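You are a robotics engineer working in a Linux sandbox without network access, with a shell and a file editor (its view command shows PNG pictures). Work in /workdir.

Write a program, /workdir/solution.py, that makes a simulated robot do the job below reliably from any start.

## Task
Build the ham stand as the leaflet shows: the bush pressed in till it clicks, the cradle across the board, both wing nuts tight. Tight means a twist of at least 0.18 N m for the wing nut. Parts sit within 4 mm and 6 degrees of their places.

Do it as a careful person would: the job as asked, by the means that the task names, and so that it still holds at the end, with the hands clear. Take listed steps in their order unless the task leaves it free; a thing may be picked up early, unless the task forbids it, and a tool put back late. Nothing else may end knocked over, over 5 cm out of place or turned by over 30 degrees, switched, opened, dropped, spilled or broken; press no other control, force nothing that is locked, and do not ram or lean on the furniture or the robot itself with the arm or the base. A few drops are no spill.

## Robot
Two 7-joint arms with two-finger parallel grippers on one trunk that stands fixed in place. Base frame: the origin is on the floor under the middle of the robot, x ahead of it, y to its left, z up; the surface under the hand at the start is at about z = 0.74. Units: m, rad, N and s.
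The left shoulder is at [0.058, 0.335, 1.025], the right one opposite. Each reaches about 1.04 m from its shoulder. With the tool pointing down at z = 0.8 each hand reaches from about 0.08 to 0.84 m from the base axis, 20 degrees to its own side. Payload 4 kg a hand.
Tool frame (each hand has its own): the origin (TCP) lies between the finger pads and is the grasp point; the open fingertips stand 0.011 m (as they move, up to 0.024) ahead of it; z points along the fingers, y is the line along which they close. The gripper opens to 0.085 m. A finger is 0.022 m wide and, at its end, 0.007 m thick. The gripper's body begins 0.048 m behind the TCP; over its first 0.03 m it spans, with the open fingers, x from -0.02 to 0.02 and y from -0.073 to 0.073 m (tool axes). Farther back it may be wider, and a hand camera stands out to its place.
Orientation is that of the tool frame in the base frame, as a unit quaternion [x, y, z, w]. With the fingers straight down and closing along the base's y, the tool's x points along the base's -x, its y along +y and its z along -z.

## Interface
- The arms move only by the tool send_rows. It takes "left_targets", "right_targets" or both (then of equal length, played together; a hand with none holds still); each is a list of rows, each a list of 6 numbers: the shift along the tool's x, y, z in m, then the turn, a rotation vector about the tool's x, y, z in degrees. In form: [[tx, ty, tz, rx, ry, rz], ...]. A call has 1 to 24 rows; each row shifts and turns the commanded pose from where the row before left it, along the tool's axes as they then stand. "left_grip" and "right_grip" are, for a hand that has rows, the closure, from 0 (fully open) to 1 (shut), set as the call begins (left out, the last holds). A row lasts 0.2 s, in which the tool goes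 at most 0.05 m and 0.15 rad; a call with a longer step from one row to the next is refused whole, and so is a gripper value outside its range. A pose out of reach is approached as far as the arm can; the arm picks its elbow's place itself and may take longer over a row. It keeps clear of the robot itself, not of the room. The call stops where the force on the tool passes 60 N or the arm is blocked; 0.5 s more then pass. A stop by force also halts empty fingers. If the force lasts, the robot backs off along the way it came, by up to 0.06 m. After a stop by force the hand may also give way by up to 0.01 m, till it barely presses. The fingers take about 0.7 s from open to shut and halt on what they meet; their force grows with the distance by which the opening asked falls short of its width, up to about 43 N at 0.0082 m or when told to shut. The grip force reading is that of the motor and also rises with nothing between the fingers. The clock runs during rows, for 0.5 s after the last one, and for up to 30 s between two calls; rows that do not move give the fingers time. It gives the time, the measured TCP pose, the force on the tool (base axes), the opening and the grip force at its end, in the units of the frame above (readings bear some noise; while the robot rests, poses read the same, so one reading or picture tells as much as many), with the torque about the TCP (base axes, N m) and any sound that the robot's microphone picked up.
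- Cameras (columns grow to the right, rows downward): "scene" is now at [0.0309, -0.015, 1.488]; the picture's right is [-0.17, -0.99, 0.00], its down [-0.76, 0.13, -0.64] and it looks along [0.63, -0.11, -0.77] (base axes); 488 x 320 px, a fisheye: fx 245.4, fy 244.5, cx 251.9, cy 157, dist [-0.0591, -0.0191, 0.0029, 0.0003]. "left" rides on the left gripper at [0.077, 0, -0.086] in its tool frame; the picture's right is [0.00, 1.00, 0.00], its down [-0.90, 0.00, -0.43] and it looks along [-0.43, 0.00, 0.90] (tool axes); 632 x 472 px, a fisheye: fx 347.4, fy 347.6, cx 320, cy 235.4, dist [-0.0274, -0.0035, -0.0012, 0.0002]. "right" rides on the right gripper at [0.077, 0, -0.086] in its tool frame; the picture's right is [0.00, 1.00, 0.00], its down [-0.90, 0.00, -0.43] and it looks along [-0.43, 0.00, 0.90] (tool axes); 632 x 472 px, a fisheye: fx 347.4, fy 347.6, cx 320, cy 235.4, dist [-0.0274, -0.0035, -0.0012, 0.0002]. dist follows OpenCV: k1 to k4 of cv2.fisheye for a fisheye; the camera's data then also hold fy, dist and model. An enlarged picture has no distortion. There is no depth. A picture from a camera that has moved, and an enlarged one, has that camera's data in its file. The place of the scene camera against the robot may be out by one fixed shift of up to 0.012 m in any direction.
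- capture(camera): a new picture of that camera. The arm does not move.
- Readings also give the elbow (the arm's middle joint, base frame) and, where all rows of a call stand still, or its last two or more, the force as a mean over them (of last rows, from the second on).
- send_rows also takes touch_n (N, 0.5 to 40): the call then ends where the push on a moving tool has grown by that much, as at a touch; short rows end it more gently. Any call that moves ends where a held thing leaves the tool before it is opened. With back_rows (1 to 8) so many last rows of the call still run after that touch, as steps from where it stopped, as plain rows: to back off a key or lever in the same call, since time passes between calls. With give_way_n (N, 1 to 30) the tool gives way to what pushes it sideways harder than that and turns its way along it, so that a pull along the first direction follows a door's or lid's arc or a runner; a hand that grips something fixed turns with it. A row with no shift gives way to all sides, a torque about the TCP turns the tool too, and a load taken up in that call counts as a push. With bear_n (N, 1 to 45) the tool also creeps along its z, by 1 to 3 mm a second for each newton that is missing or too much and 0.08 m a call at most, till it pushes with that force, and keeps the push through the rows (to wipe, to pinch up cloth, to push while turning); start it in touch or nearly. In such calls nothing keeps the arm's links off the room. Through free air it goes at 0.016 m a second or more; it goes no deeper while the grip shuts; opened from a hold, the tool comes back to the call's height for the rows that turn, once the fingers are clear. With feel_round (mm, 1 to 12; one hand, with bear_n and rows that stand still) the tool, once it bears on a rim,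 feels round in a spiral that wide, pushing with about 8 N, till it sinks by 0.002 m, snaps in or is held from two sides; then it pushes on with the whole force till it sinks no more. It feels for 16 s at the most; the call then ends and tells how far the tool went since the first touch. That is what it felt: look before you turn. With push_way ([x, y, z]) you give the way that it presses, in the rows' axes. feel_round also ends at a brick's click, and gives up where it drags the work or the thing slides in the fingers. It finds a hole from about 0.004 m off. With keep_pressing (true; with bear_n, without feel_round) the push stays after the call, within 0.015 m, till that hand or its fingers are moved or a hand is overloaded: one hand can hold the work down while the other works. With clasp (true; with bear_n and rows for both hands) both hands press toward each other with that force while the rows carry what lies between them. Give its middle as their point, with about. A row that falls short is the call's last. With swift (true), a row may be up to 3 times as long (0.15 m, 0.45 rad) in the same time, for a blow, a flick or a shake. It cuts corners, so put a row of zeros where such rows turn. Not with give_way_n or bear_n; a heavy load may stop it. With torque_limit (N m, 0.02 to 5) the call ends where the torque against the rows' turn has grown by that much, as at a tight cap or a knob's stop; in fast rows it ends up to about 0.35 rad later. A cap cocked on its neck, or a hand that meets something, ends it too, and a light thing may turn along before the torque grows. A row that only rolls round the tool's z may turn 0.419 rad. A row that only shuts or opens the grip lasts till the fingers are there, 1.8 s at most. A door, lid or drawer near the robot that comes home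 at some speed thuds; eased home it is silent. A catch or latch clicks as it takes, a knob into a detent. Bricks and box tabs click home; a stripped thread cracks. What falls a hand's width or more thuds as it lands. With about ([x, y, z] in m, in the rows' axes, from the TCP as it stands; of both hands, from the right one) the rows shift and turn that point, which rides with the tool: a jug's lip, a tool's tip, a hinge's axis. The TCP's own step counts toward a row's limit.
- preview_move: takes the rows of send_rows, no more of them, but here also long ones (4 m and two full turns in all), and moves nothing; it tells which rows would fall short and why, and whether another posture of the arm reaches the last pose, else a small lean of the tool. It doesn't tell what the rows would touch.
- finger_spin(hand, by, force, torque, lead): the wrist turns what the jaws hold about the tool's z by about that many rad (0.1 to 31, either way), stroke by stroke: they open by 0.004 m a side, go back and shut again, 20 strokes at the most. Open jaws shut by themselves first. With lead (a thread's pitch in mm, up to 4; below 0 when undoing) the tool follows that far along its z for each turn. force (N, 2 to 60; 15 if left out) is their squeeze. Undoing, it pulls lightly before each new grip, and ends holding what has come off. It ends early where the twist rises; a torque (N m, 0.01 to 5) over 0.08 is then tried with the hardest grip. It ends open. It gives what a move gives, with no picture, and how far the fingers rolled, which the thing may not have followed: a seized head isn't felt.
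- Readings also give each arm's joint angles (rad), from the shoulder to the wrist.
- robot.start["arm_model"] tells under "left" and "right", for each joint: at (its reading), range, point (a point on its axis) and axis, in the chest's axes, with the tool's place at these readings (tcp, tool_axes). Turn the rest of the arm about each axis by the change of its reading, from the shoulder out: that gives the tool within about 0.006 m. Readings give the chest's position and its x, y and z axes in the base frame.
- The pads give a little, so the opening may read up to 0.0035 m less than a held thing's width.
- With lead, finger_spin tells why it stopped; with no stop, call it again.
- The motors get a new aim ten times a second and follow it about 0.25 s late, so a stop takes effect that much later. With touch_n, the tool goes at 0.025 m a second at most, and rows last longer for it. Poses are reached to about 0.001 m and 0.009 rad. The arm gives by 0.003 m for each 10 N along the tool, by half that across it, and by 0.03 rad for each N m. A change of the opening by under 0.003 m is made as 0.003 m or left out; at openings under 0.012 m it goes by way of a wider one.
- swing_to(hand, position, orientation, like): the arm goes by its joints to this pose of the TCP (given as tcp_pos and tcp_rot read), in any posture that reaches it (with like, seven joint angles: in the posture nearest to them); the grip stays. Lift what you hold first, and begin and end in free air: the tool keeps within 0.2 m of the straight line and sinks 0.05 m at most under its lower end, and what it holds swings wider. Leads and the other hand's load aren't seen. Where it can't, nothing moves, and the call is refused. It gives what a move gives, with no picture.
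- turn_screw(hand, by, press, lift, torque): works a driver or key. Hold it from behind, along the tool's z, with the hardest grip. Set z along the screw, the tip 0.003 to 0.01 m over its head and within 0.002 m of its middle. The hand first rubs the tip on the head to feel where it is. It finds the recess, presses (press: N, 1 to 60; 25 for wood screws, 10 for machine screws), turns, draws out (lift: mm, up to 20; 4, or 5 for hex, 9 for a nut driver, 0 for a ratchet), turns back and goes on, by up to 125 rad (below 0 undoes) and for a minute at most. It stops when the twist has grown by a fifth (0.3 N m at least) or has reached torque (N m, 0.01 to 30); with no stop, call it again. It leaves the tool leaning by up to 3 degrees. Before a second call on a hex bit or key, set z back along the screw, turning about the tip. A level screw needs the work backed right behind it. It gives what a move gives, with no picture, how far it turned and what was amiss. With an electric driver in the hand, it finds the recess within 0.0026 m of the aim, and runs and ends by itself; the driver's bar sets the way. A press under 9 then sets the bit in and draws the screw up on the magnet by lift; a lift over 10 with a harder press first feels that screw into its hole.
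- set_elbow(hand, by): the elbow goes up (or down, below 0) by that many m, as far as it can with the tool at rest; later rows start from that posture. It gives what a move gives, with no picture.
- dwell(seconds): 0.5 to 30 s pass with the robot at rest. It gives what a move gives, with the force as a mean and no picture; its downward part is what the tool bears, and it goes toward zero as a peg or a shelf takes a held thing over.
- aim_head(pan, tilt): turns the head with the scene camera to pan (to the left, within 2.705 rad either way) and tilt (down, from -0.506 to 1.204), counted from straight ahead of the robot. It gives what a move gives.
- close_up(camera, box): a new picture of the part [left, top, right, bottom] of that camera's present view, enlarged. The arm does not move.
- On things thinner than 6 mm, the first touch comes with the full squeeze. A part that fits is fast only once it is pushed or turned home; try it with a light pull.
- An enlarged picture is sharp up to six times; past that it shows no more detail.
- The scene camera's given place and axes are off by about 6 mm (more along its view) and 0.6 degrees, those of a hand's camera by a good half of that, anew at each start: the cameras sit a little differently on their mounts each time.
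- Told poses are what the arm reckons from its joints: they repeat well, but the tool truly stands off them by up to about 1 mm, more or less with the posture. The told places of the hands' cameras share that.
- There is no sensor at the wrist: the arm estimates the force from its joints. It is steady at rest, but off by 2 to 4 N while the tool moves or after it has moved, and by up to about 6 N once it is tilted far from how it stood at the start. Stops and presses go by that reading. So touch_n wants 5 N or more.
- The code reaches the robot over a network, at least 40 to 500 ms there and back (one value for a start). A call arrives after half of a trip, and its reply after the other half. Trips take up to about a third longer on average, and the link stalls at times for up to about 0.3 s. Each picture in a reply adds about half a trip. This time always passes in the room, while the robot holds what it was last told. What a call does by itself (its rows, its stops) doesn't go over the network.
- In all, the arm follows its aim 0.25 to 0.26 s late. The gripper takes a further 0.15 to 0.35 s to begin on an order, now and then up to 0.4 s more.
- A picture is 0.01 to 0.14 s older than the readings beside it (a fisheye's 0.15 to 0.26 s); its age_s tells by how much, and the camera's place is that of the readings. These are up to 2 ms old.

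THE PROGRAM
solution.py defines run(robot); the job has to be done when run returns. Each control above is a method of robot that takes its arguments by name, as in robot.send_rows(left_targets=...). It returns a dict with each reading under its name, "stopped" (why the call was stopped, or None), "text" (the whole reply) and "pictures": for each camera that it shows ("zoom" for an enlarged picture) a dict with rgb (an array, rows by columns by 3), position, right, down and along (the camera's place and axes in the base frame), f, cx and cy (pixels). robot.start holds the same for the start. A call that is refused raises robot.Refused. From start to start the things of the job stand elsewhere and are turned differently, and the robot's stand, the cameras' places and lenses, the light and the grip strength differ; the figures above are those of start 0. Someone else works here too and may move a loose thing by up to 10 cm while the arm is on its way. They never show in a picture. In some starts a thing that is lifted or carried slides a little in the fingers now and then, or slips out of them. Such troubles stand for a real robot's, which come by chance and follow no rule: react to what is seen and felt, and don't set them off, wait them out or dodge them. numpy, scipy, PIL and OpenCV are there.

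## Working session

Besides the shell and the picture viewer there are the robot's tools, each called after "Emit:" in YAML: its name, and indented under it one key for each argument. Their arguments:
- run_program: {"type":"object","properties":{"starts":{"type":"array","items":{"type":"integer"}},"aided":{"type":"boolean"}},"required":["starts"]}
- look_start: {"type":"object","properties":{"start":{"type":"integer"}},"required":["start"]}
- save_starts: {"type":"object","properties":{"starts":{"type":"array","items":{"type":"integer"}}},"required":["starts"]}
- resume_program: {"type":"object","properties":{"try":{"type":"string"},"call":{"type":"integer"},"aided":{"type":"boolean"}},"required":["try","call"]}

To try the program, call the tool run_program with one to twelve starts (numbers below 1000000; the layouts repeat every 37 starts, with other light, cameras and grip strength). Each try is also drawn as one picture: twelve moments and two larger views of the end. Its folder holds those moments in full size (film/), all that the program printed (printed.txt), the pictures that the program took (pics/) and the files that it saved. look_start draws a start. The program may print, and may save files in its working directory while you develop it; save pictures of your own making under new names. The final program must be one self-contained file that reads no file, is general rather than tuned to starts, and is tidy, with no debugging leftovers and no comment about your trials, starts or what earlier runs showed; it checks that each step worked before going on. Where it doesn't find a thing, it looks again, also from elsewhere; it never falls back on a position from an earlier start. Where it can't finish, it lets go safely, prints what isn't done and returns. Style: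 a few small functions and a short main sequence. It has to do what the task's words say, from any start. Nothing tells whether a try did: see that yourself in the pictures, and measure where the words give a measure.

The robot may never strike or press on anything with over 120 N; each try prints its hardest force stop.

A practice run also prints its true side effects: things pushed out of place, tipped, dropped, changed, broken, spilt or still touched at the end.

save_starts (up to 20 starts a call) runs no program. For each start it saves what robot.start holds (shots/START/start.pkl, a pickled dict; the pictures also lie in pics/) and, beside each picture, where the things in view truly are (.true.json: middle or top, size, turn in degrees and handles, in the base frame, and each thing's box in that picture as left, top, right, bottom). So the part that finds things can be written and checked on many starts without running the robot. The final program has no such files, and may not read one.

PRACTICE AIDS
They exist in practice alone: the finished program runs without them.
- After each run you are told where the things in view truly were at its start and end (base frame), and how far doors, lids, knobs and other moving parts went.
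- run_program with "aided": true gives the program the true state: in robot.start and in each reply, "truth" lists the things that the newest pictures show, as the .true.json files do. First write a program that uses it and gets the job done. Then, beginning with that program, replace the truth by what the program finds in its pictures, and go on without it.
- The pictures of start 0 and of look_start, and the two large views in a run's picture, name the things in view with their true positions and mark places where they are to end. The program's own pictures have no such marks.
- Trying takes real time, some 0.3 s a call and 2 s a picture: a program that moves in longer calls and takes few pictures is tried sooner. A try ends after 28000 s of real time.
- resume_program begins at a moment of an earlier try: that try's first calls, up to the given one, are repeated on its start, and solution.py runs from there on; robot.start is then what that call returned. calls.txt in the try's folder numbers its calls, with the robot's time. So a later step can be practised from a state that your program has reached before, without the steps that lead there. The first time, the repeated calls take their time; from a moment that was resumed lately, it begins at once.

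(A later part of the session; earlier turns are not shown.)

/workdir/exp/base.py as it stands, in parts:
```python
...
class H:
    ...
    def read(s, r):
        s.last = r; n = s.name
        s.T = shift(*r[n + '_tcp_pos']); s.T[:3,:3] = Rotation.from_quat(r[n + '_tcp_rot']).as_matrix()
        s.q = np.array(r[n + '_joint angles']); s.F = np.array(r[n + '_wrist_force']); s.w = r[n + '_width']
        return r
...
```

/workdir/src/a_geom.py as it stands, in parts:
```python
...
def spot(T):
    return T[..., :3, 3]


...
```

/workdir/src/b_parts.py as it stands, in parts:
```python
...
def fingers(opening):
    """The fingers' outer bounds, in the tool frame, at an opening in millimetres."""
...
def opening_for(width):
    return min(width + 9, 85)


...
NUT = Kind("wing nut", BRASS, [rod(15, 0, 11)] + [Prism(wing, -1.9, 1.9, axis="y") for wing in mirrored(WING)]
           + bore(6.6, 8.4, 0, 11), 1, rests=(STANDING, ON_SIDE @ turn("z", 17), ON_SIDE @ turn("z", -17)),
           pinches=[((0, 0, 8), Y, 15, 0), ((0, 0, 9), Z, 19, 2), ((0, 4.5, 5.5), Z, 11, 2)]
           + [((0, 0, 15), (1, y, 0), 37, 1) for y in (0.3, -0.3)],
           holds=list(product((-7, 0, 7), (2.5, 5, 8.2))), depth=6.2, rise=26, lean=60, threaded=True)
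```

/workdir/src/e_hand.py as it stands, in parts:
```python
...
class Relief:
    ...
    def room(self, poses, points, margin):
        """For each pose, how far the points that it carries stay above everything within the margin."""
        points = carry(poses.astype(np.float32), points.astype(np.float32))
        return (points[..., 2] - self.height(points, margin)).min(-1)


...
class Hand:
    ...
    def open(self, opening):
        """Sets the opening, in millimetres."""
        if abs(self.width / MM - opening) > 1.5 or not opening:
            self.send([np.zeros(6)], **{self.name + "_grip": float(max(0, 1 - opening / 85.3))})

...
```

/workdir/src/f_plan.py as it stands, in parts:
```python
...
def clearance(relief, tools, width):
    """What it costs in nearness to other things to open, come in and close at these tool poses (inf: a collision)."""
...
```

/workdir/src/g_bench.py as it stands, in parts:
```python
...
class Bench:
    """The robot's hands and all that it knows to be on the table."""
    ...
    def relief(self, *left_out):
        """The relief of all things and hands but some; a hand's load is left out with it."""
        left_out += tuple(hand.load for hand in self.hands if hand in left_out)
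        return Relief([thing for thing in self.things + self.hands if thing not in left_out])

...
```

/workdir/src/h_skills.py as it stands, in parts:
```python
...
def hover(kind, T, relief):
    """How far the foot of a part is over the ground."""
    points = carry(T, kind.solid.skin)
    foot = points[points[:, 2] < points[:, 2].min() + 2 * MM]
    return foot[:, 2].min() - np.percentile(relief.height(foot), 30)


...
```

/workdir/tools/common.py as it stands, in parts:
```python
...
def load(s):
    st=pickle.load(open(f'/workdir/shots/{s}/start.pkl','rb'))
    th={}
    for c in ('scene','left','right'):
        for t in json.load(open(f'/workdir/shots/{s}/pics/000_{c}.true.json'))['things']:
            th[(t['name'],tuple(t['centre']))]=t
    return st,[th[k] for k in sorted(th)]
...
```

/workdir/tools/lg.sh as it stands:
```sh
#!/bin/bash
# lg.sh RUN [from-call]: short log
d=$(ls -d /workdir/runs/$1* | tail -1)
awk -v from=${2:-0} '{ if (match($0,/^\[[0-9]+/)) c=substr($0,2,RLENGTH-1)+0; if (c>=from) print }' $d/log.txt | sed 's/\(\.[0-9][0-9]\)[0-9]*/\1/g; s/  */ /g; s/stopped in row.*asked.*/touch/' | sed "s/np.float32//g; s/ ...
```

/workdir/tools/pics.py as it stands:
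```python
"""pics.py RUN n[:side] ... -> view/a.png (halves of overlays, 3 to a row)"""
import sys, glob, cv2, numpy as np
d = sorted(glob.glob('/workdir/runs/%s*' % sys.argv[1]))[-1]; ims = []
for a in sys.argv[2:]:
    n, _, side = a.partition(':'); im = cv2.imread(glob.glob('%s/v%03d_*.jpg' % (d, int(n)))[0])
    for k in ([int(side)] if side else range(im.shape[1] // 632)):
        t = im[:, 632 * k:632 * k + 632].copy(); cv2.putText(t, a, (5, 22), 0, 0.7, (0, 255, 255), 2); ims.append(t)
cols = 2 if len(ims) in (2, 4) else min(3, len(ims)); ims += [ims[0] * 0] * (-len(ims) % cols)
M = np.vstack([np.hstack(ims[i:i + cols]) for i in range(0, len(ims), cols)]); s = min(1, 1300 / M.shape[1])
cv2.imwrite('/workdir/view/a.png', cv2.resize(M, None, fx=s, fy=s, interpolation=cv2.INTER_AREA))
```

View /workdir/view/a.png

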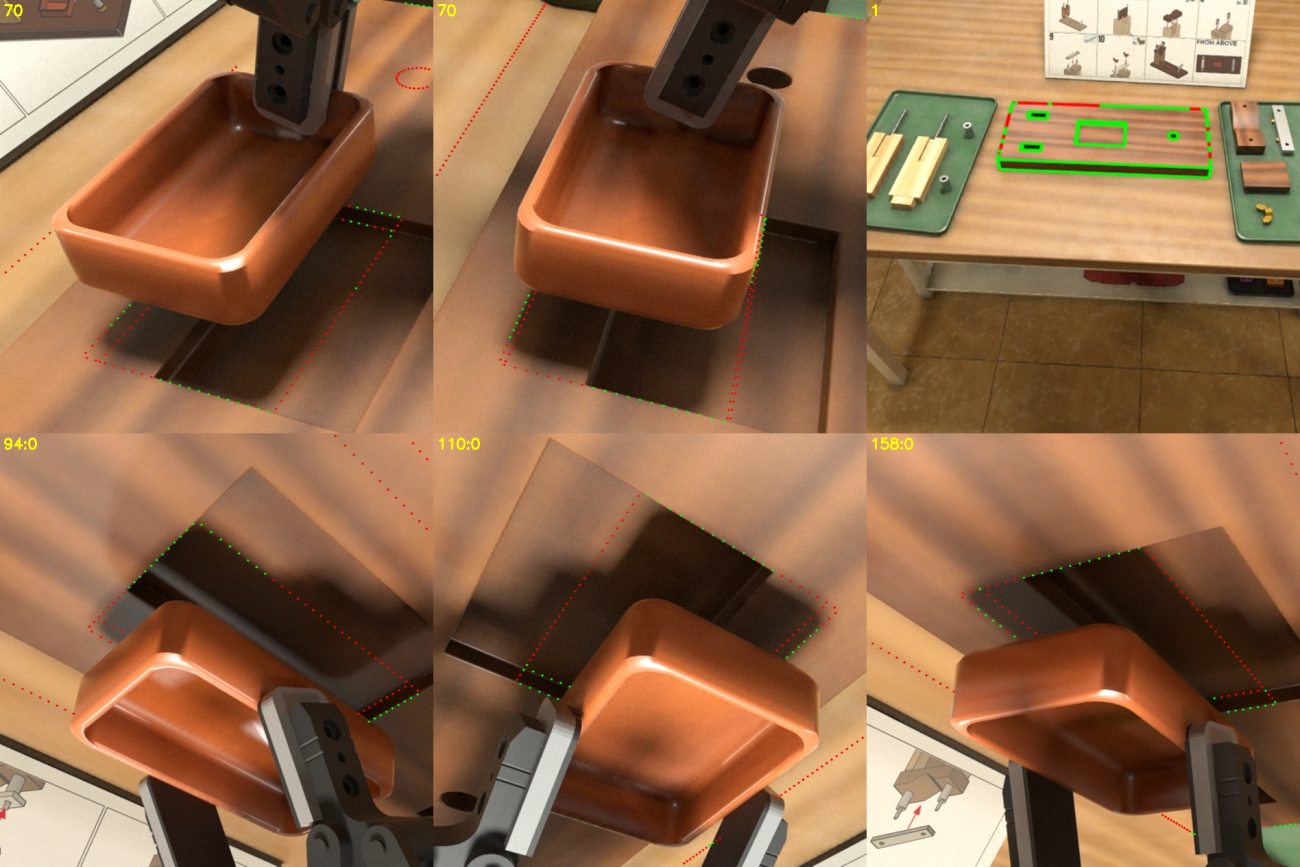

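```bash
cd /workdir; tools/lg.sh 032_start5 587 | grep -v "swing" | head -24; tools/lg.sh 032_start9 555 | grep -v "swing" | head -26;  tools/lg.sh 032_start9 | grep "vantage\|worth\|cand\|ground" | head -90 | grep -v "upright\|sleeve" | awk '{printf "%s; ", $0}' | sed 's/\[[0-9]* [0-9]*s\]//g' | cut -c1-3000; ls runs/032_start5/*flat*
```

```text
[587 1091s] STATE bar ['708', '484'] cpu 136
[587 1091s] plan bar left 22 802 True 5.71 14.99 15.00
[596 1107s] v133 measure bar match 0.89 moved [-0.69 0.92 -2.96] [-0. -0.01 -0.1 ] at [ 660.7 -178.5 758.2]
[599 1112s] gripped 30.00 22 [-0.97 -0.56 1.89 0.13 -0.05 0.37] [-0.9 0.1 4.1]
[601 1115s] TROUBLE the fingers missed the bar
[601 1115s] vantage right 6.19 [-0.17 0.1 0.14] [-0.64 0.37 -0.67]
[610 1131s] v134 measure bar match 0.97 moved [0.93 0.17 3.17] [ 0. -0.01 0.05] at [ 661.6 -178.3 761.3]
[610 1131s] STATE bar ['708', '506'] cpu 139
[610 1131s] plan bar left 22 790 True 5.99 15.00 15.00
[620 1154s] v135 measure bar match 0.96 moved [ 0.45 0.3 -1.74] [-0. 0.03 0.14] at [ 662.1 -178. 759.6]
[623 1160s] gripped 30.00 22 [ 0.47 0.28 -0.72 -0.31 -0.43 0.48] [-1.7 1.4 1.1]
[625 1163s] TROUBLE the fingers missed the bar
[625 1163s] vantage left 6.03 [-0.19 0.03 0.14] [ 0.37 -0.07 0.93]
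[634 1178s] v136 measure bar match 0.96 moved [-0.81 0.79 -1.65] [ 0. -0.07 0.01] at [ 661.3 -177.2 757.9]
[634 1178s] STATE bar ['708', '522'] cpu 141
[634 1178s] plan bar left 22 537 True 10.06 30.04 30.00
[643 1193s] v137 measure bar match 0.92 moved [-0.56 -0.41 0.5 ] [-0. 0.05 -0.06] at [ 660.7 -177.6 750.4]
[646 1200s] gripped 22.00 22 [ 1.26 -0.36 -1.07 -0.22 0.13 -0.18] [-0.4 0.1 4.6]
[651 1209s] v138 load bar match 0.86 moved [ 0.77 -0.08 -1.83] [ 0.01 -1.2 0.2 ] at [ 626.1 303.7 1001.5] ((0.85), (69.79)) ((0.86), (77.21))
[651 1209s] vantage right 5.62 [ 0. -0.2 0.14] [-0. 0.37 0.93]
[658 1222s] v139 load bar match 0.97 moved [-0.13 -0.35 1.79] [-0.18 -0.86 0.03] at [ 626.1 303.4 1003.3] ((0.96), (252.82)) ((0.97), (253.36))
[658 1222s] v140 bearer upright match 0.79 moved [-0.21 -0.14 -2.02] [-0. -0.03 -0.26] at [666.3 304.4 749.4]
[658 1222s] v141 bearer upright match 0.85 moved [-0.23 -0.19 -1.8 ] [ 0.06 -0.03 -0.11] at [582.4 303.6 749.4]
[658 1222s] span 90.22 [[-0.51 0.62 -1.6 ]
[555 910s] STATE brace ['683', '574'] cpu 230
[555 910s] plan brace left 12 282 True 1.11 0.20 0.00
[567 930s] v141 measure brace match 0.80 moved [-1.98 1.27 1.87] [ 0.19 -0.04 0.25] at [473.1 100.9 739.8]
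[570 935s] gripped 11.80 12 [-0.28 0.56 0.29 -0.34 -0.24 0.04] [-2.9 2.4 1.5]
[576 943s] v142 load brace match 0.94 moved [-0.48 -0.07 -0.34] [0.37 0.28 0.34] at [622.9 155. 995.5] ((0.94), (64.29)) ((0.95), (68.10))
[576 943s] vantage right 4.33 [ 0. -0.2 0.14] [-0. 0.37 0.93]
[583 956s] v143 load brace match 0.86 moved [ 2.26 -0.56 -1.21] [ 1. -0.34 -0.05] at [625.4 155. 994.3] ((0.85), (180.00)) ((0.87), (187.33))
[583 956s] v144 bearer upright match 0.81 moved [ 0.11 -0.87 3.27] [ 0.05 -0.14 0.28] at [667.4 155.2 751.2]
[583 956s] v145 bearer upright match 0.85 moved [-0.73 -1.52 -0.18] [ 0.45 -0.13 0.46] at [582.3 155. 751.1]
[583 956s] span 74.67 [[-0.13 -1.16 0.2 ]
 [-0.8 -0.94 0.16]]
[586 965s] peck [0. 0. 0.] [-0.56 -0.06 58.98 -0.11 0.2 -0.17] [-3. 2.6 1.5] touch
[592 972s] peck [-0.3 0. 0. ] [-0.42 -0.76 58.78 -0.11 -0.26 0.28] [-4.4 2.1 -0.7] touch
[596 978s] peck [-0.3 0. 0. ] [-0.66 0.18 59.08 0. 0.2 -0.17] [-3.2 1.5 1.2] touch
[599 981s] peck [-0.3 0. 0. ] [-0.56 0.08 59.18 0. 0.2 -0.17] [-3.4 1.6 2.5] touch
[603 984s] v146 load brace match 0.93 moved [-0.53 -0.5 0.03] [-0.58 -0.46 0.03] at [624.5 153.2 995.7] ((0.93), (63.02)) ((0.92), (65.41))
[603 984s] vantage right 3.17 [ 0. -0.2 0.14] [-0. 0.37 0.93]
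[610 991s] v147 load brace match 0.84 moved [ 2.18 -1.1 -1.12] [ 0.43 0.47 -0.37] at [626.4 152.3 994.6] ((0.84), (174.40)) ((0.85), (177.52))
[610 991s] v148 bearer upright match 0.82 moved [-0.54 -0.05 0.63] [ 0.01 0.05 -0.01] at [666.8 155.2 751.9]
[610 991s] v149 bearer upright match 0.84 moved [-0.46 0.13 0.39] [-0.07 0. 0.05] at [581.8 155. 751.5]
[610 991s] span 74.62 [[-0.64 -1.22 0.83]
 [-1.26 -0.75 0.55]]
[615 1003s] peck [0. 0. 0.] [-0.16 0.53 58.6 0.15 0.08 0.14] [-1.2 1.4 -1.4] touch
[621 1010s] peck [0. 0.3 0. ] [-0.46 0.22 58.7 -0.19 0.08 -0.32] [-1.7 0.7 0.8] touch
[624 1014s] peck [-0.15 0.3 0. ] [ 0.18 -0.3 58.5 -0.3 -0.04 0.14] [-3.4 1.3 0.7] touch
[629 1020s] peck [-0.6 -0.3 0. ] [ 0.08 0.33 58.6 0.15 -0.04 0.14] [-1.2 1.5 2.2] touch
 vantage left 0.17 [ 0. -0. 0.3] [-0. -0.97 0.22];  ground 0.86 -0.27;  ground 0.90 0.25;  worth cradle 0.18 [346.9 536.2 760.35];  worth saddle 0.46 [422.94 536.14 747.44];  worth bar 0.43 [614.49 229.19 745.31];  worth dish 0.40 [414.14 549.48 752.13];  worth brace 0.90 [387.38 535.99 754.33];  cand brace 0.03 0.99 [407.43 551.32 746. ];  worth brace 0.88 [692.79 556.98 751.82];  cand brace 0.05 1.0 [720.07 548.9 746. ];  worth brace 0.68 [361.14 352.53 753.86];  cand brace 0.44 0.88 [385.63 351.3 745.98];  worth brace 0.68 [590.52 232.65 746.7 ];  worth bush 0.27 [500.25 273.07 748.35];  worth wing nut 0.35 [506.46 263.83 751.98];  worth holder 0.41 [370.92 272.08 742.91];  ground 0.92 0.29;  ground 0.82 0.53;  vantage right 0.36 [ 0. -0. 0.3] [-0.33 0.92 0.22];  worth cradle 0.68 [ 648.5 -318.06 735.8 ];  cand cradle 0.69 0.89 [ 647.8 -318.57 774.74];  ground 0.44 -19.83;  worth cradle 0.60 [ 645.81 -295.21 751.48];  cand cradle 0.40 0.28 [ 637.64 -287.16 781.45];  worth cradle 0.55 [ 622.47 -295.1 752.45];  cand cradle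 0.29 0.23 [ 624.01 -287.09 781.44];  worth cradle 0.50 [ 641.44 -409.09 753.97];  worth saddle 0.78 [ 661.92 -249.48 741.94];  cand saddle 0.96 0.97 [ 660.83 -251.17 756.32];  ground 0.92 0.61;  worth bar 0.98 [ 661.85 -318.91 748.64];  cand bar 0.97 0.98 [ 661.53 -318.7 755.04];  ground 0.86 9.15;  worth dish 0.93 [ 532.02 -374.46 741.85];  cand dish 0.75 0.95 [ 532.94 -374.67 753.28];  ground 0.77 1.04;  worth brace 0.99 [ 510.08 -265.75 747.47];  cand brace 1.0 0.98 [ 542.41 -264.79 749.53];  ground 0.88 6.55;  worth bush 0.90 [ 457.45 -386.99 743.32];  cand bush 0.92 1.0 [ 457.42 -387.75 755. ];  ground 0.95 0.35;  worth wing nut 0.79 [ 457.76 -319.09 745.83];  cand wing nut 0.92 0.41 [ 457.56 -319.06 753.23];  ground 0.90 0.47;  worth wing nut 0.77 [ 435.43 -250.91 752.64];  cand wing nut 0.74 0.91 [ 444.22 -254.35 750.99];  ground 0.78 0.45;  worth holder 0.95 [ 660.61 -384.83 743.73];  cand holder 0.85 1.0 [ 661.21 -385.12 752.45];  ground 0.88 0.38;  vantage right 0.17 [0. 0. 0.3] [-0.17 0.96 0.22];  worth cradle 0.69 [ 637.59 -403.03 754. ];  cand cradle 0.52 0.72 [ 602.15 -414.32 754.44];  worth cradle 0.67 [ 639.48 -408.96 754.07];  cand cradle 0.51 0.73 [ 602.29 -414.4 754.43];  worth cradle 0.57 [ 578.92 -377.61 756.53];  cand cradle 0.34 0.74 [ 604.45 -408.06 754.42];  worth cradle 0.50 [ 734.92 -365.71 755.43];  vantage right 0.25 [0. 0. 0.3] [-0.49 0.84 0.22];  worth cradle 0.53 [ 509.39 -402.86 748.38];  cand cradle 0.50 0.40 [ 511.72 -409.33 781.42];  worth cradle 0.51 [ 527.49 -403.35 746.35];  cand cradle 0.49 0.59 [ 528.68 -409.08 781.44];  worth cradle 0.49 [ 339.53 -345.78 756.45];  vantage right 0.31 [ 0. -0. 0.3] [0. 0.97 0.22];  worth cradle 0.40 [757.97 -69.61 778.54];  vantage right 0.25 [-0. 0. 0.3] [-0.33 0.92 0.22];  worth cradle 0.80 [ 624.65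 -280.68 769.95];  worth cradle 0.51 [ 649.7 -237.04 753.83];  worth cradle 0.46 [ 371.87 -193.84 756.59];  vantage right 0.53 [0. 0. 0.3] [0.92 0.33 0.22];
runs/032_start5/v005_flat.jpg
runs/032_start5/v031_flat.jpg
```

```bash
cd /workdir; tools/lg.sh 032_start9 | grep "cradle" | head -60 | tail -32 | cut -c1-130; python3 - <<'E'
import cv2,numpy as np,glob
fs=['runs/032_start5/v031_flat.jpg','runs/032_start5/v133_measure.jpg','runs/032_start9/v143_load.jpg',glob.glob('runs/032_start9/v0[23]*_flat.jpg')[0],'runs/032_start9/v145_bearer.jpg','runs/032_start9/v141_measure.jpg']
ims=[cv2.imread(f)[:,:632] for f in fs]
cv2.imwrite('view/a.png',cv2.resize(np.vstack([np.hstack(ims[:3]),np.hstack(ims[3:])]),None,fx=.8,fy=.8,interpolation=cv2.INTER_AREA))
E
```

```text
[124 160s] worth cradle 0.51 [ 527.49 -403.35 746.35]
[126 162s] v065 measure cradle match 0.49 moved [ 1.05 -5.4 -2.91] [-0.49 -0.23 1.72] at [ 528.7 -409.1 743.4]
[126 162s] cand cradle 0.49 0.59 [ 528.68 -409.08 781.44]
[126 162s] worth cradle 0.49 [ 339.53 -345.78 756.45]
[129 167s] worth cradle 0.40 [757.97 -69.61 778.54]
[132 175s] worth cradle 0.80 [ 624.65 -280.68 769.95]
[132 175s] worth cradle 0.51 [ 649.7 -237.04 753.83]
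[132 175s] worth cradle 0.46 [ 371.87 -193.84 756.59]
[135 186s] worth cradle 0.48 [ 635.44 -401.19 756.97]
[138 192s] worth cradle 0.56 [ 793.6 -142.6 751.78]
[138 192s] worth cradle 0.49 [794.8 -46.23 757.26]
[141 199s] worth cradle 0.91 [ 620.07 -358.67 747.54]
[143 203s] v066 measure cradle match 0.70 moved [-1.44 3.22 -4.09] [-0.94 1.36 0.2 ] at [ 617.7 -356.1 743.4]
[143 203s] cand cradle 0.70 0.74 [ 617.72 -356.07 781.43]
[146 206s] v067 measure cradle match 0.40 moved [-0.83 3.63 0.02] [ 0.01 -0.01 0.25] at [ 616.9 -352.4 743.5]
[146 206s] worth cradle 0.61 [ 625.98 -375.64 747.2 ]
[148 208s] v068 measure cradle match 0.60 moved [-1.89 8.96 8.39] [-15.1 12.27 -4.7 ] at [ 615.7 -376.1 758. ]
[148 208s] cand cradle 0.60 0.27 [ 624.53 -366.05 793.59]
[148 208s] worth cradle 0.48 [ 639.51 -407.37 754.63]
[151 211s] worth cradle 0.54 [ 374.72 -436.56 746.22]
[153 215s] v069 measure cradle match 0.37 moved [-2.38 6.07 -6.21] [ 0.14 -0.06 -0.31] at [ 372.4 -430.4 740. ]
[153 215s] cand cradle 0.36 0.87 [ 372.38 -430.4 778.01]
[153 215s] worth cradle 0.41 [ 652.17 -411.32 754.58]
[157 223s] worth cradle 0.46 [763.89 -68.58 764.24]
[160 232s] worth cradle 0.47 [380.7 80.4 757.66]
[164 244s] worth cradle 0.82 [ 718.5 -385.29 743.82]
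[166 249s] v070 measure cradle match 0.97 moved [-0.01 0.41 -0.13] [ 0.53 -7.03 -2.7 ] at [ 723.2 -384.8 744.3]
[166 249s] cand cradle 0.96 0.78 [ 716.07 -386.09 781.6 ]
[169 252s] v071 measure cradle match 0.54 moved [ 2.04 -1.67 -3.13] [-11.59 -9.86 -3.12] at [ 731.3 -394.3 743.5]
[169 252s] worth cradle 0.80 [ 723.78 -393.35 746.76]
[171 254s] v072 measure cradle match 0.12 moved [ 4.65 2.84 -3.31] [-1.22 1.23 -1.04] at [ 727.6 -391.3 743.4]
[171 254s] cand cradle 0.12 0.14 [ 727.62 -391.33 781.44]
```

View /workdir/view/a.png

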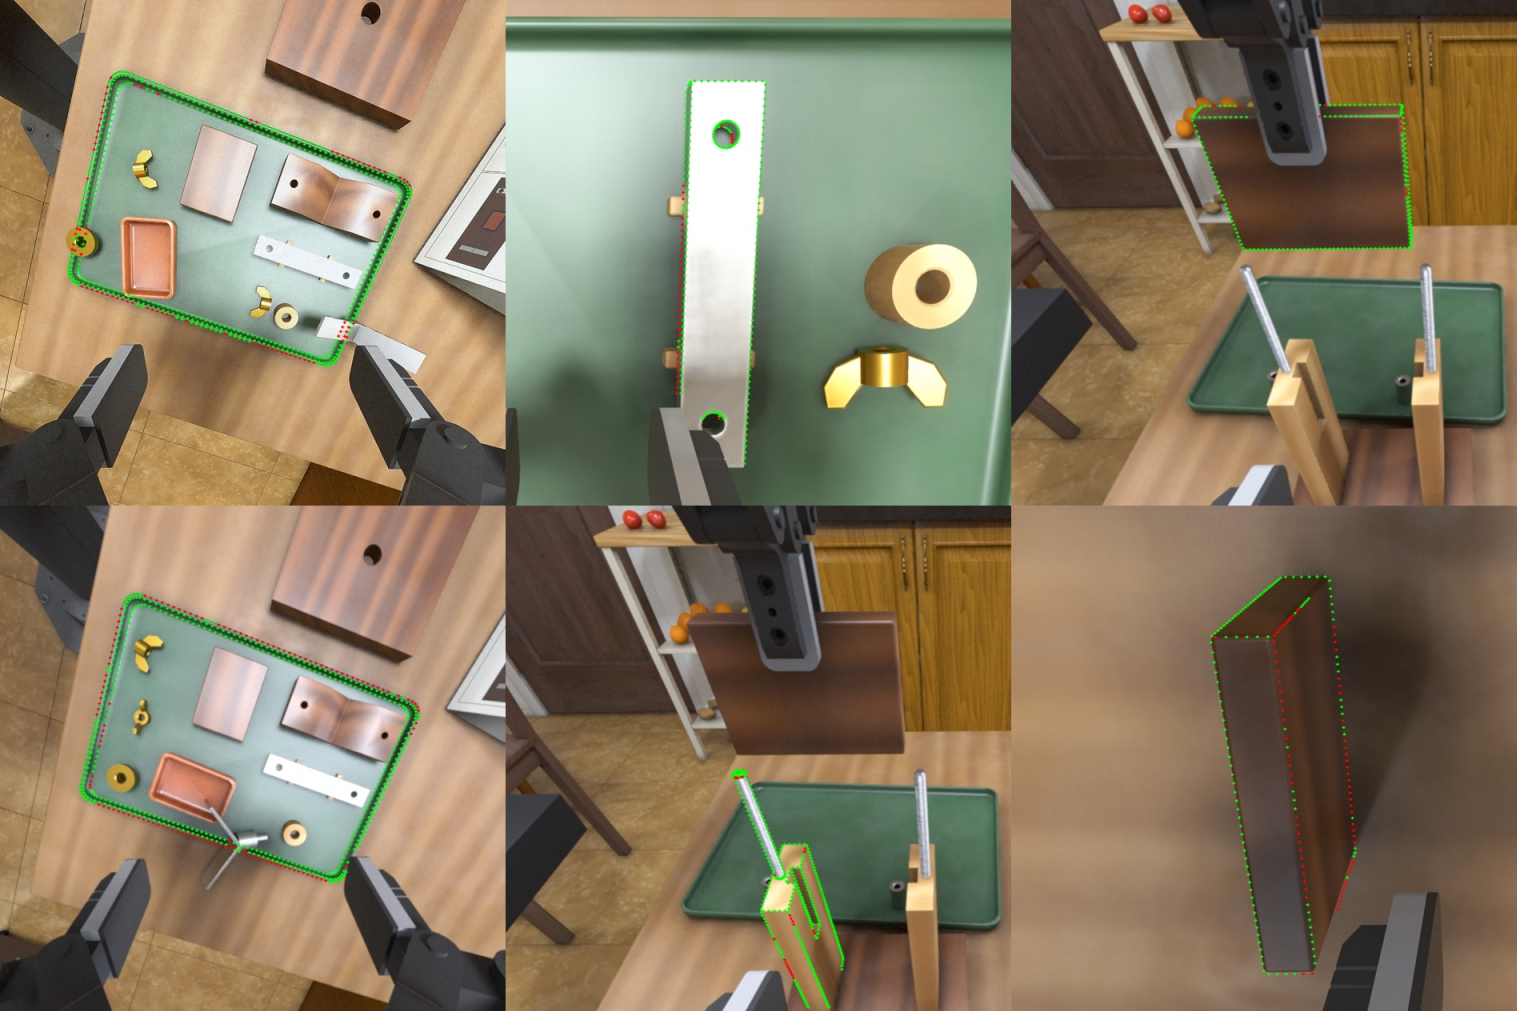

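```bash
cd /workdir; awk '/^\[5(8|9)[0-9]|^\[6[0-3][0-9]/' runs/032_start9/log.txt | grep "poise\|peck\|slide\|down\|seated" | sed 's/  */ /g; s/stopped in row.*/touch/' | cut -c1-120; echo; grep -h -B1 "peck" runs/032_start5/log.txt runs/032_start9/log.txt | grep -v "^--" | grep -B1 "None" | grep -v "^--" | sed 's/  */ /g; s/\[ /[/g; s/peck \[[^]]*\]/peck/' | awk '{printf "%s %s %s %s | ", $3,$4,$5,$6; if (NR%2==0) print ""}'
```

```text
[584 962s] poise [-0.56 0.24 -0.72 -0.11 0.2 -0.17]
[585 963s] poise [-0.19 -0.15 0.28 -0.11 0.32 -0.17]
[586 965s] peck [0. 0. 0.] [-0.56 -0.06 58.98 -0.11 0.2 -0.17] [-3. 2.6 1.5] touch
[588 967s] poise [ 0.58 0.34 -0.32 -0.11 -0.26 0.28]
[589 968s] poise [ 0.48 0.24 -0.12 -0.11 -0.26 0.28]
[590 969s] poise [ 0.18 0.44 0.38 -0.11 -0.26 0.28]
[592 972s] peck [-0.3 0. 0. ] [-0.42 -0.76 58.78 -0.11 -0.26 0.28] [-4.4 2.1 -0.7] touch
[594 974s] poise [-0.12 -0.52 0.08 0. 0.09 -0.18]
[595 976s] poise [-0.16 -0.22 0.58 0. 0.2 -0.17]
[596 978s] peck [-0.3 0. 0. ] [-0.66 0.18 59.08 0. 0.2 -0.17] [-3.2 1.5 1.2] touch
[598 979s] poise [-0.02 0.04 -0.32 -0.11 -0.25 -0.18]
[599 981s] peck [-0.3 0. 0. ] [-0.56 0.08 59.18 0. 0.2 -0.17] [-3.4 1.6 2.5] touch
[611 997s] poise [ 0.35 -0.37 -1.3 0.15 0.08 0.14]
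[612 998s] poise [ 0.18 0.67 -0.5 0.27 -0.04 0.14]
[613 1000s] poise [ 0.18 -0.53 0.3 0.27 -0.04 0.14]
[615 1003s] peck [0. 0. 0.] [-0.16 0.53 58.6 0.15 0.08 0.14] [-1.2 1.4 -1.4] touch
[617 1004s] poise [ 0.08 -0.51 0.1 -0.3 -0.03 -0.32]
[618 1006s] poise [ 0.08 -0.47 0.1 -0.19 -0.03 -0.32]
[619 1007s] poise [-0.03 0.43 0.3 -0.19 -0.03 -0.32]
[621 1010s] peck [0. 0.3 0. ] [-0.46 0.22 58.7 -0.19 0.08 -0.32] [-1.7 0.7 0.8] touch
[623 1012s] poise [ 0.23 -0.17 0.3 -0.19 -0.04 0.14]
[624 1014s] peck [-0.15 0.3 0. ] [ 0.18 -0.3 58.5 -0.3 -0.04 0.14] [-3.4 1.3 0.7] touch
[626 1015s] poise [-0.12 0.67 0. 0.27 -0.04 0.14]
[627 1017s] poise [-0.02 -0.63 -0.3 0.27 -0.04 0.14]
[628 1018s] poise [-0.02 0.27 0. 0.27 -0.04 0.14]
[629 1020s] peck [-0.6 -0.3 0. ] [ 0.08 0.33 58.6 0.15 -0.04 0.14] [-1.2 1.5 2.2] touch
[631 1022s] poise [-0.07 -0.38 -0. -0.19 -0.03 -0.32]
[632 1023s] peck [0.45 0.6 0. ] [-0.02 -0.71 52.7 -0.3 -0.03 -0.32] [-3.4 1.5 1.3] None
[633 1026s] slide [-0.65 -1.18 4.2 -0.19 0.08 -0.21] [-2.1 2.7 0.6] None
[634 1027s] down [-0.89 -0.94 -1.1 -0.08 0.19 -0.09] [-2.4 2.9 4. ] None

poise [0.36 -0.27 0.52 | peck [-0.17 -0.16 1.32 | 
poise [0.14 0.33 -0.67 | peck [0.34 0.23 7.43 | 
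poise [0.2 0.07 -0.78 | peck [0.01 0.36 10.64 | 
poise [-0.39 -0.01 -0.27 | peck [-0.39 0.29 9.53 | 
poise [-0.42 1.09 0.45 | peck [-0.32 -0.01 9.05 | 
poise [0.42 -0.77 0.29 | peck [-0.26 0.23 51.59 | 
poise [-0.18 0.65 0.09 | peck [0.56 -0.25 68.8 | 
poise [0.22 0.11 -0.53 | peck [0.72 0.12 43.57 | 
poise [0.25 -0.27 -0.71 | peck [0.25 -0.57 43.89 | 
poise [-0.13 0.14 -0.49 | peck [0.37 -0.36 13.21 | 
poise [-0.2 0.87 -0.08 | peck [-0.04 0.27 0.64 | 
poise [-0.37 0.53 -0.3 | peck [0.79 -0.43 1.9 | 
poise [0.5 0.05 -0.06 | peck [-0.06 -0.2 7.14 | 
poise [0.13 0.24 0.02 | peck [0.03 0.75 9.92 | 
poise [0.44 0.17 0.49 | peck [-0.08 -0.4 9.19 | 
poise [-0.06 -0.41 -0.03 | peck [0.04 0.18 7.87 | 
poise [-0.07 -0.38 -0. | peck [-0.02 -0.71 52.7 | 
poise [0.04 0.28 -0.06 | peck [0.33 0.89 69.04 | 
poise [-0. 0.2 0.02 | peck [-0. -0. 42.82 | 
poise [-0.38 0.65 0.67 | peck [-0.06 -0.42 42.67 | 
poise [-0.02 -0.12 0.24 | peck [-0.24 0.19 -13.74 | 
poise [0.23 0.17 -0.02 | peck [0.14 0.12 0.18 | 
poise [-0.18 -0.21 0.22 | peck [0.78 -0.29 0.41 | 
```

```bash
cd /workdir; cat >> tools/geo.py <<'E'
def state(run,n):
    st=pickle.load(open(glob.glob('/workdir/runs/%s*/state_%d.pkl'%(run,n))[0],'rb'))
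    class R: Refused=KeyError
    r=R(); r.start=st['start']; bench=Bench(r)
    for h,s in zip(bench.hands,st['hands']): h.mount,h.pose,h.angles,h.width=s['mount'],s['pose'],s['angles'],s['width']
    for t,(p,f,g) in zip(bench.things,st['things']): t.pose,t.seated,t.fast=p,f,g
    return bench
E
cat > /tmp/n1.py <<'E'
exec(open('/workdir/tools/geo.py').read())
b=state('032_start5',814); nut=b.parts[-1]; print(nut.pose, b.holder.pose, [spot(t.pose) for t in b.trays])
rel=b.relief(nut,*b.hands); print('hover',hover(NUT,nut.pose,rel)*1000)
G,W,D=NUT.grips
for S in NUT.twins:
  tools=nut.pose@S@G; tilt=np.degrees(np.arccos(-tools[:,2,2]))
  for w in np.unique(W):
    ix=np.flatnonzero((W==w)&(tilt<40))
    if len(ix):
      c=clearance(rel,tools[ix],w); pts=np.vstack([fingers(o).points for o in (w,opening_for(w))]); r=rel.room(tools[ix],pts,1)*1000
      print(w,len(ix),np.isfinite(c).sum(),np.sort(r)[::-1][:8], tilt[ix][np.argsort(-r)[:8]])
E
python3 /tmp/n1.py
```

```text
[[ 0.127  0.003 -0.992  0.642]
 [-0.992 -0.021 -0.127 -0.24 ]
 [-0.022  1.     0.001  0.752]
 [ 0.     0.     0.     1.   ]] [[ 0.853 -0.522  0.     0.663]
 [ 0.522  0.853 -0.    -0.245]
 [-0.     0.     1.     0.744]
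 [ 0.     0.     0.     1.   ]] [array([0.567, 0.503, 0.74 ]), array([ 0.576, -0.179,  0.74 ])]
hover 1.514489028328625
11 18 0 [-7.563 -7.563 -7.811 -7.811 -7.883 -7.883 -7.925 -7.925] [ 1.243  1.243  1.243  1.243  1.243  1.243 13.758 13.758]
19 16 0 [-12.036 -12.036 -14.464 -14.464 -14.652 -14.652 -14.81  -14.81 ] [13.758 13.758 13.758 13.758 16.242 16.242  1.243  1.243]
37 76 0 [-5.739 -5.739 -5.744 -5.744 -5.748 -5.748 -6.048 -6.048] [15.457 15.457 15.457 15.457 15.457 15.457 21.384 21.384]
19 16 0 [-12.036 -12.036 -14.464 -14.464 -14.652 -14.652 -14.81  -14.81 ] [13.758 13.758 13.758 13.758 16.242 16.242  1.243  1.243]
37 76 0 [-5.739 -5.739 -5.744 -5.744 -5.748 -5.748 -6.048 -6.048] [15.457 15.457 15.457 15.457 15.457 15.457 21.384 21.384]
```

```bash
cd /workdir; tools/lg.sh 032_start5 321 | head -22 | cut -c1-140; echo;  tools/lg.sh 032_start0 1054 | grep -v "worth\|big" | head -22 | cut -c1-140; echo; tools/lg.sh 032_start0 1168 | grep -v "worth\|big" | head -18 | cut -c1-140; sed -n '337,341p' runs/032_start5/calls.txt
```

```text
[321 565s] STATE upright ['662', '549'] cpu 85
[321 565s] plan upright left 16 496 True 3.08 15.11 15.00
[323 568s] swing left [-1.15 1.91 -1.55 1.75 0.48 0.98 1.46] [-0.26 0.09 0. 2.01 0. 1.3 0. ]
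[324 574s] swing left [-0.28 0.09 -0.02 2.01 0. 1.3 -0. ] [ 0.15 0.75 -0.59 0.98 0.23 1.72 -0.64]
[332 584s] v095 measure upright match 0.80 moved [-0.31 0.06 0.92] [ 0.27 -0.11 0.13] at [474.1 100. 740.2]
[332 584s] v096 measure upright match 0.68 moved [-0.44 0.11 0.83] [ 0.03 -0. 0.01] at [473.9 100. 740.1]
[333 587s] swing left [ 0.05 0.69 -0.62 1.1 0.23 1.67 -0.59] [ 0.14 0.7 -0.62 1.02 0.22 1.73 -0.67]
[337 593s] gripped 16.00 16 [-0.09 -0.22 -0.59 -0.26 -0.06 0.12] [0.4 0.7 1.7]
[338 595s] swing left [ 0.12 0.77 -0.59 1.27 0.25 1.43 -0.68] [-0.09 0.67 -0.66 1.25 0.63 1.49 0.99]
[339 597s] STOP swing_to stopped (left hand): the held thing left the tool; the commanded pose is now the measured one
[339 597s] TROUBLE the upright slipped
[341 600s] vantage left 5.41 [-0.07 0.18 0.14] [-0.25 0.7 -0.67]
[343 604s] swing left [ 0.17 0.74 -0.59 0.89 0.27 1.83 -0.46] [-0.18 0.13 0. 1.92 -0.83 1.11 -1.35]
[350 614s] v097 measure upright match 0.52 moved [-12.51 -8.81 -8.32] [ 0.01 -0.01 4.02] at [474.2 112.2 771.1]
[350 614s] v098 measure upright match 0.45 moved [-12.61 -7.45 -5.29] [-0.01 0.03 2.08] at [474.1 113.5 774.1]
[350 614s] vantage right 0.39 [0. 0. 0.3] [0.49 0.84 0.22]
[350 614s] swing left [-0.2 0.03 -0.04 2.03 -0.84 1.09 -1.35] [-0.27 0.15 0. 1.57 0. 1.42 -1.82]
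[351 620s] swing right [-0.23 0.15 0.06 1.57 -0.01 1.42 -0.76] [ 0.75 0.52 -0. 1.44 -0.08 0.97 0.33]
[354 625s] worth upright 0.68 [473.18 108.53 739.77]
[356 639s] v099 measure upright match 0.85 moved [0.33 0.41 0.29] [ 0.47 -0.25 0.18] at [474. 109.9 740.1]
[356 639s] v100 measure upright match 0.65 moved [ 0.58 -5.34 2.72] [0. 0.01 5.24] at [474.2 104.1 742.5]
[356 639s] cand upright 0.85 1.0 [474.01 109.86 856.06]

[1054 1764s] STATE dish ['657', '554'] cpu 215
[1054 1764s] plan dish left 56 681 True 7.74 14.97 15.00
[1055 1768s] swing left [-0.26 0.15 0.02 1.57 -0.01 1.42 1.33] [ 0.6 1.04 0. 0.92 0.22 1.33 -2.24]
[1062 1784s] v235 measure dish match 0.80 moved [-0.83 -1.48 2.13] [ 0.03 0.21 -0.33] at [598.3 28.2 742.2]
[1065 1790s] gripped 56.00 56 [ 0.57 -0.88 -0.23 -0.14 0.11 0.23] [ 0.9 -1. -0.4]
[1066 1791s] swing left [ 0.61 1.03 0.05 0.98 0.19 1.28 -2.21] [ 0.26 1.1 0. 0.53 -0.26 1.44 1.33]
[1067 1792s] STOP swing_to stopped (left hand): the held thing left the tool; the commanded pose is now the measured one
[1067 1792s] TROUBLE the dish slipped
[1069 1796s] vantage right 5.44 [ 0. -0.2 0.14] [-0. 0.37 0.93]
[1069 1796s] swing left [ 0.62 1. 0.05 0.89 0.18 1.41 -2.2 ] [-0.27 0.15 0. 1.57 0. 1.42 -2.35]
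[1071 1801s] swing right [-0.26 0.15 0.01 1.57 -0. 1.42 2.37] [-0.14 1.12 -0. 1.47 -1.25 1.31 2.58]
[1078 1811s] v236 measure dish match 0.46 moved [ -2.53 38.37 -36.67] [-0. 0.25 -0.73] at [595.4 66.9 740.3]
[1078 1811s] vantage left 0.35 [0. 0. 0.3] [0.75 0.63 0.22]
[1078 1811s] swing right [-0.19 1.04 -0.05 1.71 -1.25 1.24 2.72] [-0.27 0.15 -0. 1.57 -0. 1.42 2.37]
[1080 1819s] swing left [-0.24 0.15 0.04 1.57 -0. 1.42 -2.34] [ 0.71 0.72 0. 1.08 0.23 1.31 -1.47]
[1085 1827s] v237 measure dish match 0.46 moved [ 4.66 12.82 -24.14] [-0.88 -0.62 -0.31] at [675.8 173.3 739.7]
[1085 1827s] cand dish 0.46 0.75 [675.8 173.33 749.65]
[1085 1827s] vantage left 0.05 [ 0. -0. 0.3] [0.75 0.63 0.22]
[1090 1833s] v238 measure dish match 0.90 moved [ 1.5 -3.27 -5.77] [ 0.07 0.17 -0.28] at [596.1 38.3 724.9]
[1090 1833s] cand dish 0.90 0.51 [596.06 38.28 734.86]
[1093 1836s] v239 measure dish match 0.84 moved [-1.34 0.82 3.63] [ 0. 0.02 -0.06] at [594.7 39.1 728.5]
[1093 1836s] ground 0.84 -11.18

[1168 1982s] STATE dish ['657', '524'] cpu 234
[1168 1982s] plan dish left 56 209 True 2.98 14.67 15.00
[1168 1982s] swing right [ 0.58 1.02 -0.03 0.95 0.03 1.17 0.96] [-0.27 0.15 -0. 1.57 -0. 1.42 0.27]
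[1169 1986s] swing left [ 0.05 0.15 0.38 1.58 -0.05 1.42 0.86] [ 0.36 0.86 0. 1.32 -0.31 0.89 1.4 ]
[1176 1995s] v253 measure dish match 0.87 moved [0.89 2.36 1.54] [-0.33 0.11 0.09] at [601.1 32.4 742.2]
[1179 2000s] gripped 56.00 56 [-0.11 0.13 0.61 -0.23 -0.13 -0.21] [0.3 0.2 0.8]
[1180 2002s] swing left [ 0.38 0.89 0.01 1.3 -0.33 0.89 1.39] [ 0.24 1.12 0. 0.53 -0.25 1.43 1.35]
[1181 2004s] STOP swing_to stopped (left hand): the held thing left the tool; the commanded pose is now the measured one
[1181 2004s] TROUBLE the dish slipped
[1183 2009s] vantage left 5.11 [-0.07 0.18 0.14] [ 0.13 -0.35 0.93]
[1184 2011s] swing left [ 0.25 1.04 0.02 0.58 -0.28 1.46 1.35] [-0.28 0.84 0. 1.55 -1.35 1.24 2.34]
[1192 2022s] v254 measure dish match 0.34 moved [2.58 9.95 5.26] [ 0.41 -0.16 -0.92] at [718.3 76.6 849.3]
[1192 2022s] vantage right 0.47 [ 0. -0. 0.3] [0.84 0.49 0.22]
[1192 2022s] swing left [-0.28 1.04 0. 1.31 -1.33 1.26 2.3 ] [-0.27 0.15 0. 1.57 0. 1.42 1.32]
[1194 2030s] swing right [-0.26 0.15 0.01 1.57 -0. 1.42 0.28] [ 0.55 0.89 -0. 0.74 0.01 1.28 -0.03]
[1197 2035s] vantage left 0.49 [0. 0. 0.3] [ 0.75 -0.63 0.22]
[1197 2035s] swing right [ 0.53 0.89 -0.03 0.74 0.03 1.28 -0.03] [-0.27 0.15 -0. 1.57 -0. 1.42 0.27]
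[1198 2040s] swing left [-0.25 0.15 0.03 1.57 -0.01 1.42 1.33] [ 0.29 0.89 0. 0.75 -0.09 1.3 0.42]
337 593.2 s send_rows
338 594.6 s send_rows
339 596.8 s swing_to
340 597.7 s send_rows
341 600.5 s send_rows
```

```bash
cd /workdir; tools/lg.sh 032_start0 1093 | grep -v "worth\|big\|swing" | head -8 | cut -c1-140; tools/lg.sh 032_start0 1198 | grep -v "worth\|big\|swing" | head -8 | cut -c1-140; python3 tools/pics.py 032_start0 235:0 236:0 239:0 253:0 254:0 255:0
```

```text
[1093 1836s] v239 measure dish match 0.84 moved [-1.34 0.82 3.63] [ 0. 0.02 -0.06] at [594.7 39.1 728.5]
[1093 1836s] ground 0.84 -11.18
[1095 1838s] v240 measure dish match 0.50 moved [ 5.74 18.42 -26.48] [-0.21 -0.34 0.4 ] at [676.8 223.4 739.7]
[1095 1838s] cand dish 0.49 0.98 [676.76 223.42 749.67]
[1095 1838s] vantage right 0.23 [0. 0. 0.3] [-0.33 0.92 0.22]
[1101 1850s] v241 measure dish match 0.84 moved [2.76 1.34 0.29] [-0.34 -0.01 -0.32] at [595.3 39.9 739.5]
[1101 1850s] cand dish 0.84 0.85 [595.3 39.88 749.49]
[1104 1853s] v242 measure dish match 0.85 moved [ 0.04 0.04 -0.11] [ 0. -0. 0.09] at [595.3 39.9 739.4]
[1203 2048s] v255 measure dish match 0.91 moved [ 0.41 -0.16 4.99] [0.13 0.78 0.09] at [705.7 60.3 761.4]
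[1203 2048s] cand dish 0.91 0.62 [705.75 60.33 771.32]
[1206 2051s] v256 measure dish match 0.79 moved [ 0.72 -1.27 1.15] [0. 0. 0.3] at [706.5 59.1 762.5]
[1206 2051s] ground 0.78 -4.19
[1206 2051s] STATE dish ['657', '524'] cpu 241
[1206 2051s] plan dish left 56 161 True 3.08 14.99 15.00
[1214 2066s] v257 measure dish match 0.83 moved [ 0.68 -2.01 6.49] [-0. -0.01 -0.54] at [707.1 57. 769. ]
[1217 2072s] gripped 56.00 56 [-0.26 -0.37 -0.48 -0.1 0.28 -0.07] [0.8 1.8 3.3]
```

View /workdir/view/a.png

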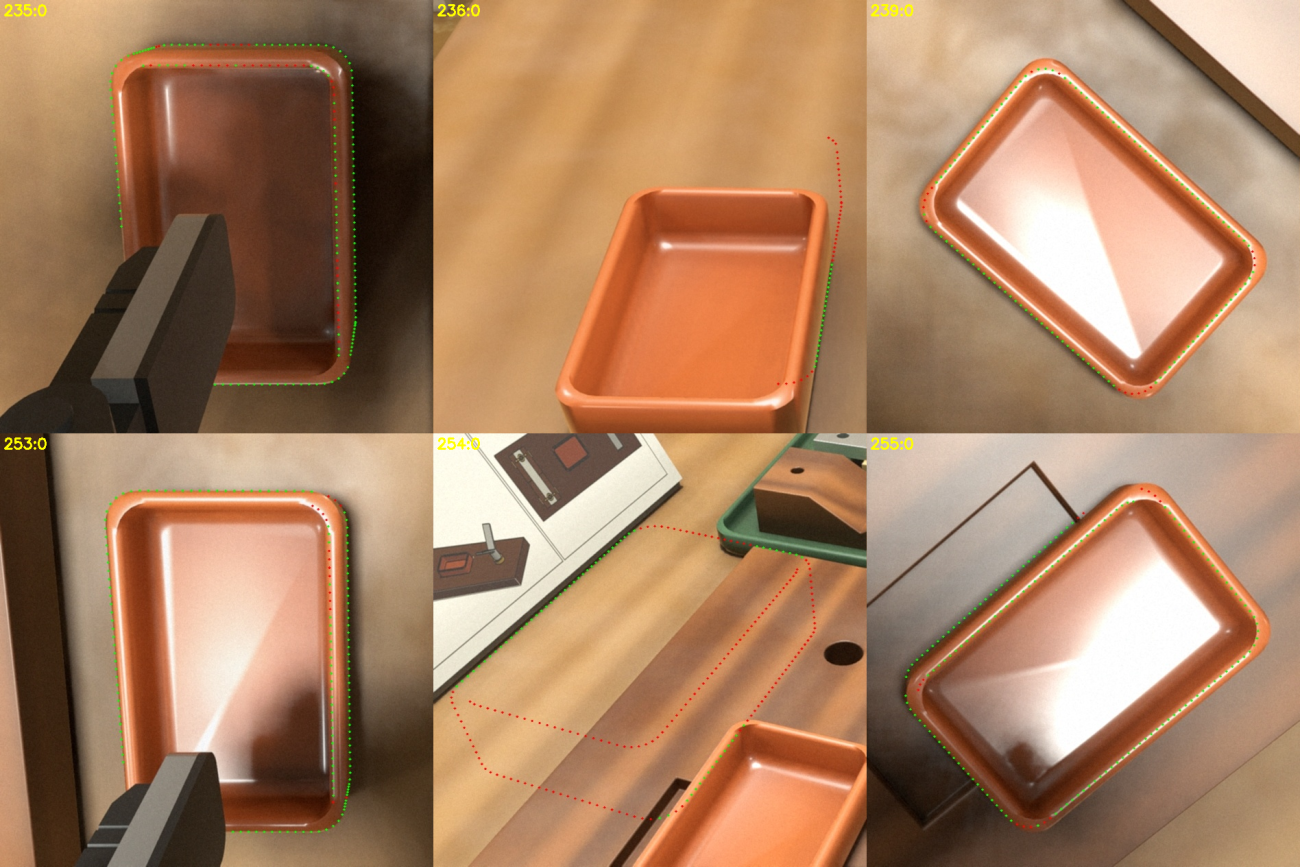

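```bash
cd /workdir; tools/lg.sh 032_start9 | grep "measure cradle" | awk '$7>0.45' | cut -c1-130 | sed -n '1,6p;$p'; tools/lg.sh 032_start9 215 | grep "cradle" | head -14 | cut -c1-130
```

```text
[63 86s] v030 measure cradle match 0.70 moved [-0.79 -0.72 0.94] [ 0.31 -0.14 -0.14] at [ 647.8 -318.6 736.7]
[115 149s] v058 measure cradle match 0.53 moved [ 0.37 1.32 -1.13] [ 1.42 -2.01 1.03] at [ 637.8 -401. 754.4]
[117 150s] v060 measure cradle match 0.52 moved [-0.78 5.34 -0.99] [ 1.08 -1.78 3.96] at [ 637.9 -401.1 754.4]
[124 160s] v064 measure cradle match 0.50 moved [ 2.26 -6.9 -4.96] [ 0.64 -0.1 0.68] at [ 511.7 -409.3 743.4]
[126 162s] v065 measure cradle match 0.49 moved [ 1.05 -5.4 -2.91] [-0.49 -0.23 1.72] at [ 528.7 -409.1 743.4]
[143 203s] v066 measure cradle match 0.70 moved [-1.44 3.22 -4.09] [-0.94 1.36 0.2 ] at [ 617.7 -356.1 743.4]
[391 633s] v115 measure cradle match 0.67 moved [-0.98 -1.46 2. ] [ 0.29 -0.21 -0.38] at [474. 29. 740.2]
[216 331s] v086 measure cradle match 0.72 moved [-5.33 -1.87 0.09] [-3.78 -5.06 -8.72] at [561.6 606.8 749.6]
[216 331s] cand cradle 0.72 0.85 [556.81 608.09 787.29]
[219 334s] v087 measure cradle match 0.37 moved [-12.45 17.7 -9.23] [ 2.05 7.18 -2.66] at [544.4 625.8 740.1]
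[219 334s] worth cradle 0.45 [465.17 389.72 756.63]
[222 340s] worth cradle 0.59 [526.34 381.79 748.82]
[224 344s] v088 measure cradle match 0.45 moved [-1.69 -0.57 -5.37] [1.98 0.28 2.62] at [524.5 382.5 743.4]
[224 344s] cand cradle 0.45 0.60 [524.49 382.54 781.43]
[224 344s] worth cradle 0.48 [460.81 333.83 758.56]
[227 352s] worth cradle 0.32 [668.15 650.97 752.81]
[230 358s] worth cradle 0.39 [397.5 504.26 755.81]
[233 364s] worth cradle 0.45 [342.13 502.68 746.84]
[236 372s] worth cradle 0.82 [670.71 764.58 744.44]
[238 376s] v089 measure cradle match 0.74 moved [-4.99 2.15 -4.49] [-1.53 0.9 -1.76] at [665.1 765.7 739.9]
[238 376s] cand cradle 0.74 0.91 [665.13 765.7 777.94]
```

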